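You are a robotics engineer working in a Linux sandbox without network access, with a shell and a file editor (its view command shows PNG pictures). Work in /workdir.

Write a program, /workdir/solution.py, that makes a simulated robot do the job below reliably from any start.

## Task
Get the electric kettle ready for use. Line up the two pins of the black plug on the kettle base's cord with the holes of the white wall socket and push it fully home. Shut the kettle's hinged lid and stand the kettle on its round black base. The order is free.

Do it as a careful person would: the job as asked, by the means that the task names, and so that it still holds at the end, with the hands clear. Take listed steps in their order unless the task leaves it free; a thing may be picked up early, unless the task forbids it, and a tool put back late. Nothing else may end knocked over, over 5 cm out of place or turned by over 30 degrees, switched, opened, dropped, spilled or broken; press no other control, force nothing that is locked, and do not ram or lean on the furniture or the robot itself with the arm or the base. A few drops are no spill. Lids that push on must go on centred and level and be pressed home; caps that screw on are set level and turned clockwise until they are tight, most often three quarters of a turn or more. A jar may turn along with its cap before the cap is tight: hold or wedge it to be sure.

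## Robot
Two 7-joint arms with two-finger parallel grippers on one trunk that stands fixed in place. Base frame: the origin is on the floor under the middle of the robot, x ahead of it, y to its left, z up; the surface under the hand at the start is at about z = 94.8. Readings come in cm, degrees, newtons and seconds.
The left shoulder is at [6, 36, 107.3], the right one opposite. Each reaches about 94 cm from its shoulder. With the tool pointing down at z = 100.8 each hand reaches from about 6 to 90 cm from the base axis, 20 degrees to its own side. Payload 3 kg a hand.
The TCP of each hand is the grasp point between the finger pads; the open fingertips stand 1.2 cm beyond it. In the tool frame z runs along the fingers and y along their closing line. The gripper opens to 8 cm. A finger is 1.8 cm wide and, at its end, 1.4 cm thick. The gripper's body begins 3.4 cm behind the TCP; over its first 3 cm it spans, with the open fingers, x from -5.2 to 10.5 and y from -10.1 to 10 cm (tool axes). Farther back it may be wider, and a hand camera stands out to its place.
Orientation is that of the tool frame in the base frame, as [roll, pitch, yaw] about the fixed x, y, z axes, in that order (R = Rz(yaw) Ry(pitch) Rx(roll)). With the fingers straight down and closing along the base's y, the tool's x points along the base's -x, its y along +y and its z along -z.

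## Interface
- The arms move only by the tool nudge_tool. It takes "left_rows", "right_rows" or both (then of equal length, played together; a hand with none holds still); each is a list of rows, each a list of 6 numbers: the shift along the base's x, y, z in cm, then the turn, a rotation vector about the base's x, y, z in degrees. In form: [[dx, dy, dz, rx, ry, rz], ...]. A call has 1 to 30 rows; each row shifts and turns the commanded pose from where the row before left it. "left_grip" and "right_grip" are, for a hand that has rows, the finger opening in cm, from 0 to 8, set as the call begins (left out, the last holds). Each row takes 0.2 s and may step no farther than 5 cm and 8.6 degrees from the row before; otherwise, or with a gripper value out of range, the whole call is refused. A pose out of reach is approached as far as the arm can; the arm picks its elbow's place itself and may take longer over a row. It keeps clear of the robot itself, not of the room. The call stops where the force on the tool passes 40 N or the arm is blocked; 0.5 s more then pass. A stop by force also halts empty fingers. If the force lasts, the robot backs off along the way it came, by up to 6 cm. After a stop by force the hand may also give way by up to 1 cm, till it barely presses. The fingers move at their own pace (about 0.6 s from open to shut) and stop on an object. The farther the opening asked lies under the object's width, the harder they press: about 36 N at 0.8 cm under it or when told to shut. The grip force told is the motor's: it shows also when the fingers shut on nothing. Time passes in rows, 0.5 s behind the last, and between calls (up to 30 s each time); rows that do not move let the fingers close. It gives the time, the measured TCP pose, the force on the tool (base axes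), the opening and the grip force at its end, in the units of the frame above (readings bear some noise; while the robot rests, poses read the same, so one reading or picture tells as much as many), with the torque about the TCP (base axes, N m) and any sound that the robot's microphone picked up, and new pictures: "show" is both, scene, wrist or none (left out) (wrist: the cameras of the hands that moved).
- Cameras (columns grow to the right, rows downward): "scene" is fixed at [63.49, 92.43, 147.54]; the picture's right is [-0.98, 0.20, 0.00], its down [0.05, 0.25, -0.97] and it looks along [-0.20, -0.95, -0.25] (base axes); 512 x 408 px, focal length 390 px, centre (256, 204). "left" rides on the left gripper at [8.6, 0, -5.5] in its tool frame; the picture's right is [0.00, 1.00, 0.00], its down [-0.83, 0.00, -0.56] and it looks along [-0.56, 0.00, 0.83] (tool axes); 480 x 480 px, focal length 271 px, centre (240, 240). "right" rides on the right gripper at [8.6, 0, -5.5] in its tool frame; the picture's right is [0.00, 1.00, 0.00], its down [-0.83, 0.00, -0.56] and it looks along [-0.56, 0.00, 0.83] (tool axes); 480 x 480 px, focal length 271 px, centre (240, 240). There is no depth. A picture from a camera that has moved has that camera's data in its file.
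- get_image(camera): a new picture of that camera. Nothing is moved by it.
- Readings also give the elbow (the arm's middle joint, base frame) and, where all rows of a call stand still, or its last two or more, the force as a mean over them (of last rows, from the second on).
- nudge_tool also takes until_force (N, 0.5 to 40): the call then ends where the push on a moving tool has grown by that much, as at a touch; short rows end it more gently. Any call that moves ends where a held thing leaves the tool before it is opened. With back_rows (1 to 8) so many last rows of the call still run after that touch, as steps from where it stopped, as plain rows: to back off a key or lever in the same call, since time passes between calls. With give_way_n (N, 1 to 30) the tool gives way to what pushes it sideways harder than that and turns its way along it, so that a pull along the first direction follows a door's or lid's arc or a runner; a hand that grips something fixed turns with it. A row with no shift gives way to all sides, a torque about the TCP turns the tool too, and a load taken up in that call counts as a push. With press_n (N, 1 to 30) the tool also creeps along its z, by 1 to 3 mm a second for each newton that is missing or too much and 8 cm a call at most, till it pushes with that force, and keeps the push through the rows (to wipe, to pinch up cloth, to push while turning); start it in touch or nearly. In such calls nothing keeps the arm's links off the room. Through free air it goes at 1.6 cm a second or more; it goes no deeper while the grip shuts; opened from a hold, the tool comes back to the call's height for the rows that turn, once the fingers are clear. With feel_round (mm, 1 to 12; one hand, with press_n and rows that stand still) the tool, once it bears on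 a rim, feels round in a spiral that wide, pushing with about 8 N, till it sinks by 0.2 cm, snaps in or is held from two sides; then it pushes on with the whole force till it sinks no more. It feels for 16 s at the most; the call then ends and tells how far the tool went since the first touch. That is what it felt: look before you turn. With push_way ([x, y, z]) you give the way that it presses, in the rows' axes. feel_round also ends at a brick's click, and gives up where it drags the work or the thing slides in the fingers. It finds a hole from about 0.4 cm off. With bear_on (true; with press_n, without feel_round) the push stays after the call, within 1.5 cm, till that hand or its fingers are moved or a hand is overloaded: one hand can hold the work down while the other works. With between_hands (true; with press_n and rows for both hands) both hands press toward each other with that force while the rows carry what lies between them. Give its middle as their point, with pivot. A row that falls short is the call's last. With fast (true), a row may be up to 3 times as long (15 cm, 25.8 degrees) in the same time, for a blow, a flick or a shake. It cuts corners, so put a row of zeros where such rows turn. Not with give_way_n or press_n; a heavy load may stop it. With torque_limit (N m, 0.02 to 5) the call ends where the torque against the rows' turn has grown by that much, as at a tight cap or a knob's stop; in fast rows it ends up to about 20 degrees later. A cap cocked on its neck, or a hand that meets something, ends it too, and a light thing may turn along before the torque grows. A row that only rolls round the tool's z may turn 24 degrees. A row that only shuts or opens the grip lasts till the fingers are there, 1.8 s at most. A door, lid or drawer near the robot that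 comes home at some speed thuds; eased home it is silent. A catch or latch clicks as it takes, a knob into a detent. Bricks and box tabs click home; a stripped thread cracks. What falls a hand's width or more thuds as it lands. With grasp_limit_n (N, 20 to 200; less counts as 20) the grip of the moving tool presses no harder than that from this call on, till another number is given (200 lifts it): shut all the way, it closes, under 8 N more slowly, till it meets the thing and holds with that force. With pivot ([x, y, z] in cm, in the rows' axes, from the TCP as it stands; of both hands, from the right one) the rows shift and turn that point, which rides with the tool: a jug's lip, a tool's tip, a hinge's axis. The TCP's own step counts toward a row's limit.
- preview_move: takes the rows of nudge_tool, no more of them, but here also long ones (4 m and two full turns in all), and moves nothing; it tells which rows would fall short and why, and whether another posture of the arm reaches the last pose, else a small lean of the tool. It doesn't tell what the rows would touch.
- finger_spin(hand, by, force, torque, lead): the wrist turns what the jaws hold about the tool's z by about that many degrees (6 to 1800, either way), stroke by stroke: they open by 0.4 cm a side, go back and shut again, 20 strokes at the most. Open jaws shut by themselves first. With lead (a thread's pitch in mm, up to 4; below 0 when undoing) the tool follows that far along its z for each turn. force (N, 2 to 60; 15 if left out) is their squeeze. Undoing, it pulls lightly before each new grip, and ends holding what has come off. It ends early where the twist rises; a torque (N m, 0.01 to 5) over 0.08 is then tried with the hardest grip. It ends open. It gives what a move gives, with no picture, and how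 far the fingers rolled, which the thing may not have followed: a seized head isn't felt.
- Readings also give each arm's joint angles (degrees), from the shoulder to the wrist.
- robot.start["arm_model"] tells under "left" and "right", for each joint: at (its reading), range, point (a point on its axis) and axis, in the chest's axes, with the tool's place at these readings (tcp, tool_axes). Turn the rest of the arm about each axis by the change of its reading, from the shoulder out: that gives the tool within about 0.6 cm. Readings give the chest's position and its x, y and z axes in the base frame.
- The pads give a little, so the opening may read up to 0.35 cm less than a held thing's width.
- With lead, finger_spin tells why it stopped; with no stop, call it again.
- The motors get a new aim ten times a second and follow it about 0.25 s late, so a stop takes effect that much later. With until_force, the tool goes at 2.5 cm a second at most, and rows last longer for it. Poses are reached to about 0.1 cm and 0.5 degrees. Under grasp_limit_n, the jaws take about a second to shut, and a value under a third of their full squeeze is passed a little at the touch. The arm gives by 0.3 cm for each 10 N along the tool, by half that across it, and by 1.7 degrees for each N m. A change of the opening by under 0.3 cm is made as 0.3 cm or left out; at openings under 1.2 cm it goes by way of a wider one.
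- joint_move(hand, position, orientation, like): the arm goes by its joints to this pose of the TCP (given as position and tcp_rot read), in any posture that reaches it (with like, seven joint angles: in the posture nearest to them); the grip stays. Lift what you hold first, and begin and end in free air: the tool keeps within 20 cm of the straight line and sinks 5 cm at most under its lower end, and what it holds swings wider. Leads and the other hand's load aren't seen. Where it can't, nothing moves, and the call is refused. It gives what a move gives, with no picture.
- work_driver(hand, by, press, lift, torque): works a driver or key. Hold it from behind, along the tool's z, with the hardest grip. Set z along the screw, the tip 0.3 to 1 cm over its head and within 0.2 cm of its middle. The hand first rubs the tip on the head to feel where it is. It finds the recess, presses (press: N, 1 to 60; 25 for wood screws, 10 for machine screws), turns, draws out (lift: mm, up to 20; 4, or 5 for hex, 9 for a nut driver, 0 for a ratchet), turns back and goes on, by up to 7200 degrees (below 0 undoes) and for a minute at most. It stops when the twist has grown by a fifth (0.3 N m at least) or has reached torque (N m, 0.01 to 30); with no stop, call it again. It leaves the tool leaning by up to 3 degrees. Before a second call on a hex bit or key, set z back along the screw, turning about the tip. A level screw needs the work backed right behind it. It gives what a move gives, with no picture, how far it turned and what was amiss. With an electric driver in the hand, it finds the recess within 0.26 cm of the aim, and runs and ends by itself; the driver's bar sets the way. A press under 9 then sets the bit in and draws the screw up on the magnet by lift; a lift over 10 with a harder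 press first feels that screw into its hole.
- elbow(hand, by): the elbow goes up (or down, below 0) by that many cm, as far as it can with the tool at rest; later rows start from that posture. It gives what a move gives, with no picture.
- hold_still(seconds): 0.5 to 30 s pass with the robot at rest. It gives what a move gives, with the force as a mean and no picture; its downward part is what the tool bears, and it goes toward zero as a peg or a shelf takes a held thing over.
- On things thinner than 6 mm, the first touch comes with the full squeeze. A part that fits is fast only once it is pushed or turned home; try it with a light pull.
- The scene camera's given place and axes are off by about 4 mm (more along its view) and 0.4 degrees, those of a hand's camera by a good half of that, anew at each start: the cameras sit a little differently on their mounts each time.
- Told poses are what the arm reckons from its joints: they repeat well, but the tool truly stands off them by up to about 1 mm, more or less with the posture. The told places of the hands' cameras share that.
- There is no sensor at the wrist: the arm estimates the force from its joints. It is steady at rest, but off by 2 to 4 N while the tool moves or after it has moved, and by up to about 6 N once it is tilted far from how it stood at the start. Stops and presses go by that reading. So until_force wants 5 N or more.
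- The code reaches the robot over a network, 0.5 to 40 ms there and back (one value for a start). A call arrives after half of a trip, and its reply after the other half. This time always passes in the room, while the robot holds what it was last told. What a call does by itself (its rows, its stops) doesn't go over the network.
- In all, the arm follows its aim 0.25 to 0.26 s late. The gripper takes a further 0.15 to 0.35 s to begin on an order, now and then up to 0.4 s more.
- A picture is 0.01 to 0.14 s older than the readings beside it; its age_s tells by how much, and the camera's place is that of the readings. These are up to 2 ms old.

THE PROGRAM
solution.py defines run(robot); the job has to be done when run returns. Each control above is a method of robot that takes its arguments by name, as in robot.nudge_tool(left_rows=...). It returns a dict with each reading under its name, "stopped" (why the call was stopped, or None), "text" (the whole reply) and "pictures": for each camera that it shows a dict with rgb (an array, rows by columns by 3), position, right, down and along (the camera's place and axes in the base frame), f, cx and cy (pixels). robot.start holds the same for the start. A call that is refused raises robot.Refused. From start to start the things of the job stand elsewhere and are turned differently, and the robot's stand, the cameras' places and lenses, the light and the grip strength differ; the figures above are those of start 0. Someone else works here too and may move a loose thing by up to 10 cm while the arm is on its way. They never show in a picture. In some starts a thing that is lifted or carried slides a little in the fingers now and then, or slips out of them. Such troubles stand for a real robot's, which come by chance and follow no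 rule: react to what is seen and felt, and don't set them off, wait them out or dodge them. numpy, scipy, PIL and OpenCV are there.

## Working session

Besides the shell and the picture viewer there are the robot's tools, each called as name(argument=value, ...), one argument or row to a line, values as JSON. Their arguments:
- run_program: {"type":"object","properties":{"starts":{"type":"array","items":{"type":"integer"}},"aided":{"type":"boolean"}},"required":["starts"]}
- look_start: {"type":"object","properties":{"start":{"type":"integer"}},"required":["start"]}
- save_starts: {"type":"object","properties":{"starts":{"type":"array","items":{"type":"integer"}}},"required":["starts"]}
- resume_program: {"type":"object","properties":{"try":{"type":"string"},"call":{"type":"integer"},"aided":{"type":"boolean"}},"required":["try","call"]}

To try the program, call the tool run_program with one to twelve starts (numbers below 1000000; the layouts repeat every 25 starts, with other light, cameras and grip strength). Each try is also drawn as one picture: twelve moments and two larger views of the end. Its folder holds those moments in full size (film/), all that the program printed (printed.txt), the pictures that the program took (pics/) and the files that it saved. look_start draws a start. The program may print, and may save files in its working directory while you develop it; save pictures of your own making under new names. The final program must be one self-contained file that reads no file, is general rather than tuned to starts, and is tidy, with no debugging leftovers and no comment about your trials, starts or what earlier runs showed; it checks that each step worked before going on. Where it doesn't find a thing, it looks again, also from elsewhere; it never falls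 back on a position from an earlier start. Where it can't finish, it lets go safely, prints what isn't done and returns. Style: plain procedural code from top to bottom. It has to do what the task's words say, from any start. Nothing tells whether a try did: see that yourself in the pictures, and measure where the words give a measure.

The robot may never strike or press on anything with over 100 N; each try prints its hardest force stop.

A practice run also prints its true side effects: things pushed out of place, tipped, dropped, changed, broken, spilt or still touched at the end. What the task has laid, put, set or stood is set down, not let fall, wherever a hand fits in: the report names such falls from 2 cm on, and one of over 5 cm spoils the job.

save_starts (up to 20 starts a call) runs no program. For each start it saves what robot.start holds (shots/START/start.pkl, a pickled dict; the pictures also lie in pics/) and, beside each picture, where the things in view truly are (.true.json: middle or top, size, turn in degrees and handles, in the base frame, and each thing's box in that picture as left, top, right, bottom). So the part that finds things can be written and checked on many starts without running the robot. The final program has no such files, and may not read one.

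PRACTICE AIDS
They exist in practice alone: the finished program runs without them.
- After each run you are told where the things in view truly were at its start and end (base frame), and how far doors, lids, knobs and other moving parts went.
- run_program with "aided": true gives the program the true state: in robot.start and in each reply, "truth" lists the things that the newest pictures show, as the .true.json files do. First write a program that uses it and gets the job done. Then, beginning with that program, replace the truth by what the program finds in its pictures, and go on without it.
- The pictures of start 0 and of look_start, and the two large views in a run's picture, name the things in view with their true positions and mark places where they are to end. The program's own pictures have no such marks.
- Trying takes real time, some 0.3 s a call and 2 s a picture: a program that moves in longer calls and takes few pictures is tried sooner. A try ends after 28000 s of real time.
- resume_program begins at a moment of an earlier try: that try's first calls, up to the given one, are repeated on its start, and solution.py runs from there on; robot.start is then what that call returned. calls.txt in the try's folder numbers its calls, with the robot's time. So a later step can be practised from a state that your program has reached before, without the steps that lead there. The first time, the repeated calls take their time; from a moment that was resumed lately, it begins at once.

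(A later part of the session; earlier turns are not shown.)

run_program(
  starts=[1000,1003,1006,1008,1010,1012,1014,1017,1020,1022,1023,1024],
)

```text
start 1000: the program ran to its end; ended at 392 s after 241 calls; force stops 0; side effects: none; picture: runs/057_start1000/film.png
truly, at the start (base frame, cm): kettle plug middle [77.6, -12.7, 96.9], turned -76.0 degrees; wall socket middle [95.2, -16.5, 103.6], turned -90.0 degrees; kettle lid middle [27.4, 22.7, 120.4], turned to 82.0 degrees (shut 0.0, open 82.0); kettle middle [28.8, 21.0, 104.6], turned 129.0 degrees; kettle base top [78.8, -33.0, 98.3], turned 56.0 degrees; light switch rocker middle [93.4, -42.0, 134.3], turned to 7.0 degrees (shut -7.0, open 7.0); dish cloth middle [58.2, -22.2, 94.9], its own corners [[47.8, -11.3, 95.1], [47.2, -32.0, 94.9], [68.1, -32.7, 94.9], [68.6, -12.0, 94.9]], 100% lying open; kettle base middle [78.8, -33.0, 97.8], turned 56.0 degrees; kettle base cord middle [73.5, -17.7, 97.7]; kitchen scale middle [80.0, -30.0, 95.7], turned -90.0 degrees
truly, at the end (base frame, cm): kettle plug middle [93.8, -16.5, 103.6], turned -90.0 degrees; wall socket middle [95.2, -16.5, 103.6], turned -90.0 degrees; kettle lid middle [81.6, -34.3, 118.1], turned to -0.0 degrees (shut 0.0, open 82.0); kettle middle [78.9, -34.7, 108.0], turned -171.0 degrees; kettle switch middle [74.9, -25.6, 100.4], turned to 0.0 degrees (shut 0.0, open 14.0); teacup middle [102.0, -9.5, 113.1], turned -50.0 degrees; teacup middle [102.0, -22.0, 113.1], turned -40.0 degrees; light switch rocker middle [93.4, -42.0, 134.3], turned to 7.0 degrees (shut -7.0, open 7.0); kettle base cord middle [90.4, -20.4, 97.4]; kitchen scale middle [80.0, -30.0, 95.7], turned -90.0 degrees; dish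 cloth middle [58.2, -22.2, 94.9], its own corners [[47.8, -11.3, 95.1], [47.2, -32.0, 94.9], [68.1, -32.7, 94.9], [68.6, -12.0, 94.9]], 100% lying open; teacup middle [102.0, 3.0, 113.1], turned -60.0 degrees; kettle base middle [81.6, -34.5, 97.7], turned 5.0 degrees; kitchen scale tare button middle [71.4, -35.5, 96.7], slid to -0.0 (shut 0.0, open 0.2); breaded croquette middle [56.5, 2.0, 96.2]; breaded croquette middle [57.4, 7.4, 96.2]
truly, parts that move: kettle lid turns from 0 (shut) to 82 (open) degrees: 82 at the start, -0 to 82 on the way, -0 at the end; light switch rocker turns from -7 (shut) to 7 (open) degrees: 7 at the start, 7 to 7 on the way, 7 at the end; kettle switch turns from 0 (shut) to 14 (open) degrees: 0 at the start, 0 to 0 on the way, 0 at the end; soap pump slides from 0 (shut) to 14 (open) mm: -0 at the start, -0 to -0 on the way, -0 at the end; kitchen scale tare button slides from 0 (shut) to 2 (open) mm: -0 at the start, -0 to -0 on the way, -0 at the end

start 1003: the program ran to its end; ended at 325 s after 199 calls; force stops 0; side effects: none; picture: runs/057_start1003/film.png
truly, at the start (base frame, cm): kettle plug middle [78.3, -20.5, 96.9], turned -68.0 degrees; wall socket middle [95.2, -21.5, 103.6], turned -90.0 degrees; kettle lid middle [27.5, -1.1, 120.4], turned to 81.8 degrees (shut 0.0, open 82.0); kettle middle [27.2, 1.1, 104.6], turned -84.0 degrees; kettle base top [85.9, -4.9, 96.5], turned -169.0 degrees
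truly, at the end (base frame, cm): kettle plug middle [93.8, -21.5, 103.6], turned -90.0 degrees; wall socket middle [95.2, -21.5, 103.6], turned -90.0 degrees; kettle lid middle [86.0, -4.9, 116.3], turned to -0.0 degrees (shut 0.0, open 82.0); kettle middle [83.2, -5.4, 106.2], turned -170.0 degrees; light switch rocker middle [93.4, -47.0, 134.3], turned to 7.0 degrees (shut -7.0, open 7.0); teacup middle [102.0, -27.0, 113.1], turned -40.0 degrees; kitchen scale middle [80.0, -35.0, 95.7], turned -90.0 degrees; teacup middle [102.0, -14.5, 113.1], turned -50.0 degrees; dish cloth middle [58.2, -27.2, 94.9], its own corners [[47.8, -16.3, 95.1], [47.2, -37.0, 94.9], [68.1, -37.7, 94.9], [68.6, -17.0, 94.9]], 100% lying open; kettle base cord middle [87.7, -19.5, 96.4]; kettle base middle [86.0, -4.9, 95.9], turned -144.0 degrees; teacup middle [102.0, -2.0, 113.1], turned -60.0 degrees; breaded croquette middle [56.5, -3.0, 96.2]; tumbler middle [113.0, -20.0, 114.6], turned -90.0 degrees; kettle switch middle [79.2, 3.7, 98.6], turned to 0.0 degrees (shut 0.0, open 14.0)
truly, parts that move: kettle lid turns from 0 (shut) to 82 (open) degrees: 81.8 at the start, -0 to 81.8 on the way, -0 at the end; kettle switch turns from 0 (shut) to 14 (open) degrees: 0 at the start, 0 to 0 on the way, 0 at the end; light switch rocker turns from -7 (shut) to 7 (open) degrees: 7 at the start, 7 to 7 on the way, 7 at the end; kitchen scale tare button slides from 0 (shut) to 2 (open) mm: -0 at the start, -0 to -0 on the way, -0 at the end

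start 1006: the program ran to its end; ended at 378 s after 229 calls; force stops 0; side effects: none; picture: runs/057_start1006/film.png
truly, at the start (base frame, cm): kettle plug middle [76.6, -21.6, 96.9], turned 90.0 degrees; wall socket middle [95.2, -21.5, 103.6], turned -90.0 degrees; kettle lid middle [29.7, 5.2, 120.4], turned to 81.8 degrees (shut 0.0, open 82.0); kettle middle [28.8, 3.3, 104.6], turned 65.0 degrees; kettle base top [78.0, -5.2, 96.5], turned -90.0 degrees
truly, at the end (base frame, cm): kettle plug middle [93.8, -21.5, 103.6], turned -90.0 degrees; wall socket middle [95.2, -21.5, 103.6], turned -90.0 degrees; kettle lid middle [79.1, -5.7, 116.3], turned to -0.0 degrees (shut 0.0, open 82.0); kettle middle [76.4, -6.2, 106.2], turned -170.0 degrees; kitchen scale tare button middle [71.4, -40.5, 96.7], slid to -0.0 (shut 0.0, open 0.2); dish cloth middle [58.2, -27.2, 94.9], its own corners [[47.8, -16.3, 95.1], [47.2, -37.0, 94.9], [68.1, -37.7, 94.9], [68.6, -17.0, 94.9]], 100% lying open; kitchen scale middle [80.0, -35.0, 95.7], turned -90.0 degrees; teacup middle [102.0, -27.0, 113.1], turned -40.0 degrees; kettle base cord middle [91.5, -15.9, 97.5]; teacup middle [102.0, -14.5, 113.1], turned -50.0 degrees; kettle base middle [79.6, -5.4, 95.9], turned -75.0 degrees; breaded croquette middle [56.5, -3.0, 96.2]; kettle switch middle [72.3, 2.9, 98.6], turned to 0.0 degrees (shut 0.0, open 14.0); breaded croquette middle [57.4, 2.4, 96.2]; teacup middle [102.0, -2.0, 113.1], turned -60.0 degrees; steel pan middle [56.5, 5.0, 96.8], turned -90.0 degrees
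truly, parts that move: kettle lid turns from 0 (shut) to 82 (open) degrees: 81.8 at the start, -0 to 81.8 on the way, -0 at the end; kettle switch turns from 0 (shut) to 14 (open) degrees: 0 at the start, 0 to 0 on the way, 0 at the end; kitchen scale tare button slides from 0 (shut) to 2 (open) mm: -0 at the start, -0 to -0 on the way, -0 at the end

start 1008: the program ran to its end; ended at 421 s after 257 calls; force stops 0; side effects: none; picture: runs/057_start1008/film.png
truly, at the start (base frame, cm): kettle plug middle [80.5, -21.0, 96.9], turned -103.0 degrees; wall socket middle [95.2, -21.5, 103.6], turned -90.0 degrees; kettle lid middle [30.1, 12.8, 120.4], turned to 81.8 degrees (shut 0.0, open 82.0); kettle middle [31.6, 11.2, 104.6], turned 131.0 degrees; kettle base top [78.0, -5.2, 96.5], turned -90.0 degrees
truly, at the end (base frame, cm): kettle plug middle [93.8, -21.5, 103.6], turned -90.0 degrees; wall socket middle [95.2, -21.5, 103.6], turned -90.0 degrees; kettle lid middle [80.0, -4.1, 116.3], turned to -0.0 degrees (shut 0.0, open 82.0); kettle middle [77.3, -4.6, 106.2], turned -170.0 degrees; light switch rocker middle [93.3, -47.0, 134.3], turned to 7.0 degrees (shut -7.0, open 7.0); teacup middle [102.0, -27.0, 113.1], turned -40.0 degrees; kitchen scale middle [80.0, -35.0, 95.7], turned -90.0 degrees; dish cloth middle [58.2, -27.2, 94.9], its own corners [[47.8, -16.4, 95.1], [47.2, -37.0, 94.9], [68.1, -37.7, 94.9], [68.6, -17.0, 94.9]], 100% lying open; teacup middle [102.0, -14.5, 113.1], turned -50.0 degrees; kettle base cord middle [91.5, -15.1, 96.5]; kettle base middle [80.1, -3.9, 95.9], turned -66.0 degrees; teacup middle [102.0, -2.0, 113.1], turned -60.0 degrees; breaded croquette middle [56.5, -3.0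, 96.2]; tumbler middle [113.0, -20.0, 114.6], turned -90.0 degrees; kettle switch middle [73.2, 4.5, 98.6], turned to 0.0 degrees (shut 0.0, open 14.0); noodle bowl middle [56.5, 50.0, 98.7], turned -90.0 degrees
truly, parts that move: kettle lid turns from 0 (shut) to 82 (open) degrees: 81.8 at the start, -0 to 81.8 on the way, -0 at the end; kettle switch turns from 0 (shut) to 14 (open) degrees: 0 at the start, 0 to 0 on the way, 0 at the end; spray bottle trigger turns from 0 (shut) to 20 (open) degrees: -0 at the start, -0 to -0 on the way, -0 at the end; light switch rocker turns from -7 (shut) to 7 (open) degrees: 7 at the start, 7 to 7 on the way, 7 at the end; kitchen scale tare button slides from 0 (shut) to 2 (open) mm: -0 at the start, -0 to -0 on the way, -0 at the end

start 1010: the program ran to its end; ended at 363 s after 222 calls; force stops 0; side effects: none; picture: runs/057_start1010/film.png
truly, at the start (base frame, cm): kettle plug middle [81.5, -22.5, 96.9], turned 143.0 degrees; wall socket middle [95.2, -21.5, 103.6], turned -90.0 degrees; kettle lid middle [27.7, -4.0, 120.4], turned to 81.8 degrees (shut 0.0, open 82.0); kettle middle [29.6, -3.0, 104.6], turned -152.0 degrees; kettle base top [78.0, -5.2, 96.5], turned -90.0 degrees; breaded croquette middle [55.7, 13.0, 96.2]; breaded croquette middle [56.6, 7.7, 96.2]; steel pan middle [56.5, 5.0, 96.8], turned -90.0 degrees; breaded croquette middle [57.4, 2.4, 96.2]; breaded croquette middle [56.5, -3.0, 96.2]; side plate middle [56.5, 30.0, 95.8], turned -90.0 degrees; kettle switch middle [23.0, 4.5, 97.0], turned to 0.0 degrees (shut 0.0, open 14.0); measuring jug middle [74.5, 24.0, 102.0], turned -90.0 degrees
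truly, at the end (base frame, cm): kettle plug middle [93.8, -21.5, 103.6], turned -90.0 degrees; wall socket middle [95.2, -21.5, 103.6], turned -90.0 degrees; kettle lid middle [77.8, -8.0, 116.3], turned to -0.0 degrees (shut 0.0, open 82.0); kettle middle [75.0, -8.5, 106.2], turned -170.0 degrees; kitchen scale tare button middle [71.4, -40.5, 96.7], slid to -0.0 (shut 0.0, open 0.2); dish cloth middle [58.2, -27.2, 94.9], its own corners [[47.8, -16.3, 95.1], [47.2, -37.0, 94.9], [68.1, -37.7, 94.9], [68.6, -17.0, 94.9]], 100% lying open; kitchen scale middle [80.0, -35.0, 95.7], turned -90.0 degrees; teacup middle [102.0, -27.0, 113.1], turned -40.0 degrees; kettle base cord middle [90.0, -18.0, 97.4]; kettle base middle [77.9, -8.0, 95.9], turned -82.0 degrees; teacup middle [102.0, -14.5, 113.1], turned -50.0 degrees; kettle switch middle [70.9, 0.6, 98.6], turned to 0.0 degrees (shut 0.0, open 14.0); breaded croquette middle [56.5, -3.0, 96.2]; breaded croquette middle [57.4, 2.4, 96.2]; teacup middle [102.0, -2.0, 113.1], turned -60.0 degrees; noodle bowl middle [56.5, 50.0, 98.7], turned -90.0 degrees
truly, parts that move: kettle lid turns from 0 (shut) to 82 (open) degrees: 81.8 at the start, -0 to 81.8 on the way, -0 at the end; kettle switch turns from 0 (shut) to 14 (open) degrees: 0 at the start, 0 to 0 on the way, 0 at the end; soap pump slides from 0 (shut) to 14 (open) mm: -0 at the start, -0 to -0 on the way, -0 at the end; kitchen scale tare button slides from 0 (shut) to 2 (open) mm: -0 at the start, -0 to -0 on the way, -0 at the end

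start 1012: the program ran to its end; ended at 376 s after 217 calls; force stops 0; side effects: none; picture: runs/057_start1012/film.png
truly, at the start (base frame, cm): kettle plug middle [81.0, -19.4, 96.9], turned -171.0 degrees; wall socket middle [95.2, -21.5, 103.6], turned -90.0 degrees; kettle lid middle [31.0, 12.6, 120.4], turned to 81.8 degrees (shut 0.0, open 82.0); kettle middle [29.3, 13.9, 104.6], turned -38.0 degrees; kettle base top [78.0, -5.2, 96.5], turned -90.0 degrees; dish cloth middle [58.2, -27.2, 94.9], its own corners [[47.8, -16.3, 95.1], [47.2, -37.0, 94.9], [68.1, -37.7, 94.9], [68.6, -17.0, 94.9]], 100% lying open
truly, at the end (base frame, cm): kettle plug middle [93.8, -21.5, 103.6], turned -90.0 degrees; wall socket middle [95.2, -21.5, 103.6], turned -90.0 degrees; kettle lid middle [79.1, -4.7, 116.3], turned to -0.0 degrees (shut 0.0, open 82.0); kettle middle [76.3, -5.1, 106.2], turned -170.0 degrees; dish cloth middle [58.2, -27.2, 94.9], its own corners [[47.8, -16.3, 95.1], [47.2, -37.0, 94.9], [68.1, -37.7, 94.9], [68.6, -17.0, 94.9]], 100% lying open; kitchen scale middle [80.0, -35.0, 95.7], turned -90.0 degrees; light switch rocker middle [93.4, -47.0, 134.3], turned to 7.0 degrees (shut -7.0, open 7.0); teacup middle [102.0, -27.0, 113.1], turned -40.0 degrees; teacup middle [102.0, -14.5, 113.1], turned -50.0 degrees; kettle base cord middle [91.7, -15.4, 97.0]; kettle base middle [79.2, -4.8, 95.9], turned -79.0 degrees; breaded croquette middle [56.5, -3.0, 96.2]; kettle switch middle [72.3, 4.0, 98.6], turned to 0.0 degrees (shut 0.0, open 14.0); breaded croquette middle [57.4, 2.4, 96.2]; teacup middle [102.0, -2.0, 113.1], turned -60.0 degrees; steel pan middle [56.5, 5.0, 96.8], turned -90.0 degrees
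truly, parts that move: kettle lid turns from 0 (shut) to 82 (open) degrees: 81.8 at the start, -0 to 81.8 on the way, -0 at the end; kettle switch turns from 0 (shut) to 14 (open) degrees: 0 at the start, 0 to 0 on the way, 0 at the end; light switch rocker turns from -7 (shut) to 7 (open) degrees: 7 at the start, 7 to 7 on the way, 7 at the end; kitchen scale tare button slides from 0 (shut) to 2 (open) mm: -0 at the start, -0 to -0 on the way, -0 at the end

start 1014: the program ran to its end; ended at 492 s after 299 calls; force stops 0; side effects: none; picture: runs/057_start1014/film.png
truly, at the start (base frame, cm): kettle plug middle [80.3, -23.8, 96.9], turned -63.0 degrees; wall socket middle [95.2, -26.5, 103.6], turned -90.0 degrees; kettle lid middle [28.7, 1.7, 120.4], turned to 81.8 degrees (shut 0.0, open 82.0); kettle middle [28.1, 3.8, 104.6], turned -74.0 degrees; kettle base top [78.0, -10.2, 96.5], turned -90.0 degrees; breaded croquette middle [56.5, -8.0, 96.2]
truly, at the end (base frame, cm): kettle plug middle [93.7, -26.5, 103.6], turned -90.0 degrees; wall socket middle [95.2, -26.5, 103.6], turned -90.0 degrees; kettle lid middle [81.0, -9.0, 116.3], turned to -0.0 degrees (shut 0.0, open 82.0); kettle middle [78.2, -9.5, 106.2], turned -170.0 degrees; kitchen scale tare button middle [71.4, -45.5, 96.7], slid to -0.0 (shut 0.0, open 0.2); dish cloth middle [58.2, -32.2, 94.9], its own corners [[47.8, -21.3, 95.1], [47.2, -42.0, 94.9], [68.1, -42.7, 94.9], [68.6, -22.0, 94.9]], 100% lying open; kitchen scale middle [80.0, -40.0, 95.7], turned -90.0 degrees; light switch rocker middle [93.4, -52.0, 134.3], turned to 7.0 degrees (shut -7.0, open 7.0); teacup middle [102.0, -32.0, 113.1], turned -40.0 degrees; teacup middle [102.0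, -19.5, 113.1], turned -50.0 degrees; kettle base cord middle [91.7, -19.4, 96.8]; breaded croquette middle [56.5, -8.0, 96.2]; kettle base middle [81.0, -8.8, 95.9], turned -61.0 degrees; kettle switch middle [74.2, -0.4, 98.6], turned to 0.0 degrees (shut 0.0, open 14.0); breaded croquette middle [57.4, -2.6, 96.2]; teacup middle [102.0, -7.0, 113.1], turned -60.0 degrees
truly, parts that move: kettle lid turns from 0 (shut) to 82 (open) degrees: 81.8 at the start, -0 to 81.8 on the way, -0 at the end; kettle switch turns from 0 (shut) to 14 (open) degrees: 0 at the start, 0 to 0 on the way, 0 at the end; spray bottle trigger turns from 0 (shut) to 20 (open) degrees: -0 at the start, -0 to -0 on the way, -0 at the end; light switch rocker turns from -7 (shut) to 7 (open) degrees: 7 at the start, 7 to 7 on the way, 7 at the end; kitchen scale tare button slides from 0 (shut) to 2 (open) mm: -0 at the start, -0 to -0 on the way, -0 at the end; soap pump slides from 0 (shut) to 14 (open) mm: -0 at the start, -0 to -0 on the way, -0 at the end

start 1017: the program ran to its end; ended at 378 s after 219 calls; force stops 0; side effects: none; picture: runs/057_start1017/film.png
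truly, at the start (base frame, cm): kettle plug middle [79.4, -22.3, 96.9], turned 174.0 degrees; wall socket middle [95.2, -21.5, 103.6], turned -90.0 degrees; kettle lid middle [29.7, -16.2, 120.4], turned to 81.8 degrees (shut 0.0, open 82.0); kettle middle [31.7, -15.5, 104.6], turned -162.0 degrees; kettle base top [78.0, -5.2, 96.5], turned -90.0 degrees
truly, at the end (base frame, cm): kettle plug middle [93.8, -21.5, 103.6], turned -90.0 degrees; wall socket middle [95.2, -21.5, 103.6], turned -90.0 degrees; kettle lid middle [78.4, -6.9, 116.3], turned to -0.0 degrees (shut 0.0, open 82.0); kettle middle [75.7, -7.3, 106.2], turned -170.0 degrees; dish cloth middle [58.2, -27.2, 94.9], its own corners [[47.8, -16.3, 95.1], [47.2, -37.0, 94.9], [68.1, -37.7, 94.9], [68.6, -17.0, 94.9]], 100% lying open; kitchen scale middle [80.0, -35.0, 95.7], turned -90.0 degrees; light switch rocker middle [93.4, -47.0, 134.3], turned to 7.0 degrees (shut -7.0, open 7.0); teacup middle [102.0, -27.0, 113.1], turned -40.0 degrees; kettle base cord middle [89.7, -17.3, 97.9]; kettle base middle [78.6, -6.7, 95.9], turned -79.0 degrees; teacup middle [102.0, -14.5, 113.1], turned -50.0 degrees; breaded croquette middle [56.5, -3.0, 96.2]; kettle switch middle [71.7, 1.8, 98.6], turned to 0.0 degrees (shut 0.0, open 14.0); breaded croquette middle [57.4, 2.4, 96.2]; teacup middle [102.0, -2.0, 113.1], turned -60.0 degrees; steel pan middle [56.5, 5.0, 96.8], turned -90.0 degrees
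truly, parts that move: kettle lid turns from 0 (shut) to 82 (open) degrees: 81.8 at the start, -0 to 81.8 on the way, -0 at the end; kettle switch turns from 0 (shut) to 14 (open) degrees: 0 at the start, 0 to 0 on the way, 0 at the end; light switch rocker turns from -7 (shut) to 7 (open) degrees: 7 at the start, 7 to 7 on the way, 7 at the end; kitchen scale tare button slides from 0 (shut) to 2 (open) mm: -0 at the start, -0 to -0 on the way, -0 at the end

start 1020: the program ran to its end; ended at 502 s after 306 calls; force stops 0; side effects: none; picture: runs/057_start1020/film.png
truly, at the start (base frame, cm): kettle plug middle [71.7, -30.9, 96.9], turned 12.0 degrees; wall socket middle [95.2, -31.5, 103.6], turned -90.0 degrees; kettle lid middle [33.6, 9.9, 120.4], turned to 81.8 degrees (shut 0.0, open 82.0); kettle middle [32.5, 8.0, 104.6], turned 57.0 degrees; kettle base top [83.3, -17.0, 96.5], turned -169.0 degrees; dish cloth middle [58.2, -37.2, 94.9], its own corners [[47.8, -26.4, 95.1], [47.2, -47.0, 94.9], [68.1, -47.7, 94.9], [68.6, -27.0, 94.9]], 100% lying open; breaded croquette middle [56.5, -13.0, 96.2]
truly, at the end (base frame, cm): kettle plug middle [93.8, -31.5, 103.6], turned -90.0 degrees; wall socket middle [95.2, -31.5, 103.6], turned -90.0 degrees; kettle lid middle [83.3, -17.2, 116.3], turned to -0.0 degrees (shut 0.0, open 82.0); kettle middle [80.5, -17.7, 106.2], turned -170.0 degrees; kitchen scale tare button middle [71.4, -50.5, 96.7], slid to -0.0 (shut 0.0, open 0.2); dish cloth middle [58.2, -37.2, 94.9], its own corners [[47.8, -26.4, 95.1], [47.2, -47.0, 94.9], [68.1, -47.7, 94.9], [68.6, -27.0, 94.9]], 100% lying open; kitchen scale middle [80.0, -45.0, 95.7], turned -90.0 degrees; kettle base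 cord middle [86.6, -30.2, 96.8]; teacup middle [102.0, -37.0, 113.1], turned -40.0 degrees; teacup middle [102.0, -24.5, 113.1], turned -50.0 degrees; kettle base middle [83.5, -17.3, 95.9], turned -145.0 degrees; breaded croquette middle [56.5, -13.0, 96.2]; kettle switch middle [76.5, -8.6, 98.6], turned to 0.0 degrees (shut 0.0, open 14.0); breaded croquette middle [57.4, -7.6, 96.2]; teacup middle [102.0, -12.0, 113.1], turned -60.0 degrees; steel pan middle [56.5, -5.0, 96.8], turned -90.0 degrees
truly, parts that move: kettle lid turns from 0 (shut) to 82 (open) degrees: 81.8 at the start, -0 to 81.8 on the way, -0 at the end; kettle switch turns from 0 (shut) to 14 (open) degrees: 0 at the start, 0 to 0 on the way, 0 at the end; soap pump slides from 0 (shut) to 14 (open) mm: -0 at the start, -0 to -0 on the way, -0 at the end; kitchen scale tare button slides from 0 (shut) to 2 (open) mm: -0 at the start, -0 to -0 on the way, -0 at the end

start 1022: the program ran to its end; ended at 315 s after 188 calls; force stops 0; side effects: none; picture: runs/057_start1022/film.png
truly, at the start (base frame, cm): kettle plug middle [81.0, -13.6, 96.9], turned -108.0 degrees; wall socket middle [95.2, -16.5, 103.6], turned -90.0 degrees; kettle lid middle [30.8, -12.5, 120.4], turned to 81.8 degrees (shut 0.0, open 82.0); kettle middle [31.3, -10.3, 104.6], turned -105.0 degrees; kettle base top [78.0, -0.2, 96.5], turned -90.0 degrees
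truly, at the end (base frame, cm): kettle plug middle [93.7, -16.5, 103.6], turned -90.0 degrees; wall socket middle [95.2, -16.5, 103.6], turned -90.0 degrees; kettle lid middle [80.3, -0.3, 116.3], turned to -0.0 degrees (shut 0.0, open 82.0); kettle middle [77.5, -0.7, 106.2], turned -170.0 degrees; teacup middle [102.0, -22.0, 113.1], turned -40.0 degrees; kitchen scale tare button middle [71.4, -35.5, 96.7], slid to -0.0 (shut 0.0, open 0.2); kitchen scale middle [80.0, -30.0, 95.7], turned -90.0 degrees; dish cloth middle [58.2, -22.2, 94.9], its own corners [[47.8, -11.3, 95.1], [47.2, -32.0, 94.9], [68.1, -32.7, 94.9], [68.6, -12.0, 94.9]], 100% lying open; teacup middle [102.0, -9.5, 113.1], turned -50.0 degrees; kettle base cord middle [91.8, -10.7, 96.3]; kettle base middle [80.5, -0.1, 95.9], turned -64.0 degrees; teacup middle [102.0, 3.0, 113.1], turned -60.0 degrees; kettle switch middle [73.5, 8.4, 98.6], turned to 0.0 degrees (shut 0.0, open 14.0); breaded croquette middle [56.5, 2.0, 96.2]; tumbler middle [113.0, -15.0, 114.6], turned -90.0 degrees
truly, parts that move: kettle lid turns from 0 (shut) to 82 (open) degrees: 81.8 at the start, -0 to 81.8 on the way, -0 at the end; kettle switch turns from 0 (shut) to 14 (open) degrees: 0 at the start, 0 to 0 on the way, 0 at the end; kitchen scale tare button slides from 0 (shut) to 2 (open) mm: -0 at the start, -0 to -0 on the way, -0 at the end

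start 1023: the program ran to its end; ended at 503 s after 293 calls; force stops 0; side effects: none; picture: runs/057_start1023/film.png
truly, at the start (base frame, cm): kettle plug middle [76.5, -16.1, 96.9], turned -179.0 degrees; wall socket middle [95.2, -16.5, 103.6], turned -90.0 degrees; kettle lid middle [32.7, 14.0, 120.4], turned to 81.8 degrees (shut 0.0, open 82.0); kettle middle [30.6, 14.6, 104.6], turned -17.0 degrees; kettle base top [78.0, -0.2, 96.5], turned -90.0 degrees; measuring jug middle [74.5, 29.0, 102.0], turned -90.0 degrees; side plate middle [56.5, 35.0, 95.8], turned -90.0 degrees
truly, at the end (base frame, cm): kettle plug middle [93.8, -16.5, 103.6], turned -90.0 degrees; wall socket middle [95.2, -16.5, 103.6], turned -90.0 degrees; kettle lid middle [80.5, -1.8, 116.3], turned to -0.0 degrees (shut 0.0, open 82.0); kettle middle [77.8, -2.3, 106.2], turned -169.0 degrees; dish cloth middle [58.2, -22.2, 94.9], its own corners [[47.8, -11.3, 95.1], [47.2, -32.0, 94.9], [68.1, -32.7, 94.9], [68.6, -12.0, 94.9]], 100% lying open; kitchen scale middle [80.0, -30.0, 95.7], turned -90.0 degrees; light switch rocker middle [93.4, -42.0, 134.3], turned to 7.0 degrees (shut -7.0, open 7.0); teacup middle [102.0, -22.0, 113.1], turned -40.0 degrees; kettle base cord middle [90.6, -11.5, 97.8]; kettle base middle [80.4, -1.6, 95.9], turned -71.0 degrees; teacup middle [102.0, -9.5, 113.1], turned -50.0 degrees; breaded croquette middle [56.5, 2.0, 96.2]; kettle switch middle [73.5, 6.7, 98.6], turned to 0.0 degrees (shut 0.0, open 14.0); breaded croquette middle [57.4, 7.4, 96.2]; teacup middle [102.0, 3.0, 113.1], turned -60.0 degrees; steel pan middle [56.5, 10.0, 96.8], turned -90.0 degrees
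truly, parts that move: kettle lid turns from 0 (shut) to 82 (open) degrees: 81.8 at the start, -0 to 81.8 on the way, -0 at the end; kettle switch turns from 0 (shut) to 14 (open) degrees: 0 at the start, 0 to 0 on the way, 0 at the end; kitchen scale tare button slides from 0 (shut) to 2 (open) mm: -0 at the start, -0 to -0 on the way, -0 at the end; light switch rocker turns from -7 (shut) to 7 (open) degrees: 7 at the start, 7 to 7 on the way, 7 at the end

start 1024: the program ran to its end; ended at 442 s after 260 calls; force stops 1, the hardest at 40 N; side effects: none; picture: runs/057_start1024/film.png
truly, at the start (base frame, cm): kettle plug middle [68.3, -0.6, 96.9], turned -18.0 degrees; wall socket middle [95.2, -21.5, 103.6], turned -90.0 degrees; kettle lid middle [31.0, -2.4, 120.4], turned to 81.8 degrees (shut 0.0, open 82.0); kettle middle [32.1, -4.2, 104.6], turned 119.0 degrees; kettle base top [83.7, -4.8, 96.5], turned 94.0 degrees
truly, at the end (base frame, cm): kettle plug middle [93.7, -21.5, 103.6], turned -90.0 degrees; wall socket middle [95.2, -21.5, 103.6], turned -90.0 degrees; kettle lid middle [85.7, -8.8, 116.3], turned to -0.0 degrees (shut 0.0, open 82.0); kettle middle [82.9, -9.3, 106.2], turned -170.0 degrees; light switch rocker middle [93.4, -47.0, 134.3], turned to 7.0 degrees (shut -7.0, open 7.0); teacup middle [102.0, -27.0, 113.1], turned -40.0 degrees; kitchen scale middle [80.0, -35.0, 95.7], turned -90.0 degrees; dish cloth middle [58.2, -27.2, 94.9], its own corners [[47.8, -16.3, 95.1], [47.2, -37.0, 94.9], [68.1, -37.7, 94.9], [68.6, -17.0, 94.9]], 100% lying open; kettle base cord middle [90.4, -20.7, 98.1]; teacup middle [102.0, -14.5, 113.1], turned -50.0 degrees; kettle base middle [86.0,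 -8.6, 95.9], turned -135.0 degrees; kettle switch middle [78.8, -0.2, 98.6], turned to 0.0 degrees (shut 0.0, open 14.0); teacup middle [102.0, -2.0, 113.1], turned -60.0 degrees; breaded croquette middle [56.3, -3.0, 96.2]; tumbler middle [113.0, -20.0, 114.6], turned -90.0 degrees
truly, parts that move: kettle lid turns from 0 (shut) to 82 (open) degrees: 81.8 at the start, -0 to 81.8 on the way, -0 at the end; kettle switch turns from 0 (shut) to 14 (open) degrees: 0 at the start, 0 to 0 on the way, 0 at the end; soap pump slides from 0 (shut) to 14 (open) mm: -0 at the start, -0 to -0 on the way, -0 at the end; light switch rocker turns from -7 (shut) to 7 (open) degrees: 7 at the start, 7 to 7 on the way, 7 at the end; kitchen scale tare button slides from 0 (shut) to 2 (open) mm: -0 at the start, -0 to -0 on the way, -0 at the end
```

```bash
cd /workdir && for d in runs/057_*; do echo "$d: $(wc -c < $d/printed.txt) bytes printed"; done; head -5 runs/057_start1024/calls.txt | cut -c1-250; grep -n -i "stop" runs/057_start1024/calls.txt | cut -c1-260 | head -30; ls runs/057_start1024 runs/057_start1024/pics | head -120
```

```text
runs/057_start1000: 0 bytes printed
runs/057_start1003: 0 bytes printed
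runs/057_start1006: 0 bytes printed
runs/057_start1008: 0 bytes printed
runs/057_start1010: 0 bytes printed
runs/057_start1012: 0 bytes printed
runs/057_start1014: 0 bytes printed
runs/057_start1017: 0 bytes printed
runs/057_start1020: 0 bytes printed
runs/057_start1022: 0 bytes printed
runs/057_start1023: 0 bytes printed
runs/057_start1024: 0 bytes printed
1 3.0 s joint_move
2 4.1 s joint_move
3 6.5 s joint_move
4 7.8 s joint_move
5 10.6 s joint_move
runs/057_start1024:
calls.txt
film
film.png
pics
printed.txt
solution.py

runs/057_start1024/pics:
000_left.json
000_left.png
000_right.json
000_right.png
000_scene.json
000_scene.png
007_left.json
007_left.png
010_left.json
010_left.png
015_right.json
015_right.png
018_right.json
018_right.png
025_left.json
025_left.png
035_left.json
035_left.png
038_left.json
038_left.png
043_right.json
043_right.png
046_right.json
046_right.png
049_right.json
049_right.png
051_right.json
051_right.png
054_right.json
054_right.png
058_right.json
058_right.png
062_right.json
062_right.png
066_right.json
066_right.png
068_right.json
068_right.png
071_right.json
071_right.png
074_right.json
074_right.png
078_right.json
078_right.png
081_right.json
081_right.png
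083_right.json
083_right.png
090_right.json
090_right.png
116_right.json
116_right.png
118_right.json
118_right.png
125_right.json
125_right.png
127_right.json
127_right.png
134_right.json
134_right.png
136_right.json
136_right.png
143_right.json
143_right.png
145_right.json
145_right.png
175_right.json
175_right.png
177_right.json
177_right.png
179_right.json
179_right.png
182_right.json
182_right.png
184_right.json
184_right.png
186_right.json
186_right.png
190_right.json
190_right.png
194_right.json
194_right.png
198_left.json
198_left.png
201_left.json
201_left.png
204_left.json
204_left.png
231_left.json
231_left.png
233_left.json
233_left.png
238_right.json
238_right.png
240_right.json
240_right.png
243_right.json
243_right.png
249_right.json
249_right.png
252_right.json
252_right.png
255_right.json
255_right.png
258_right.json
258_right.png
261_right.json
261_right.png
264_right.json
264_right.png
268_right.json
```

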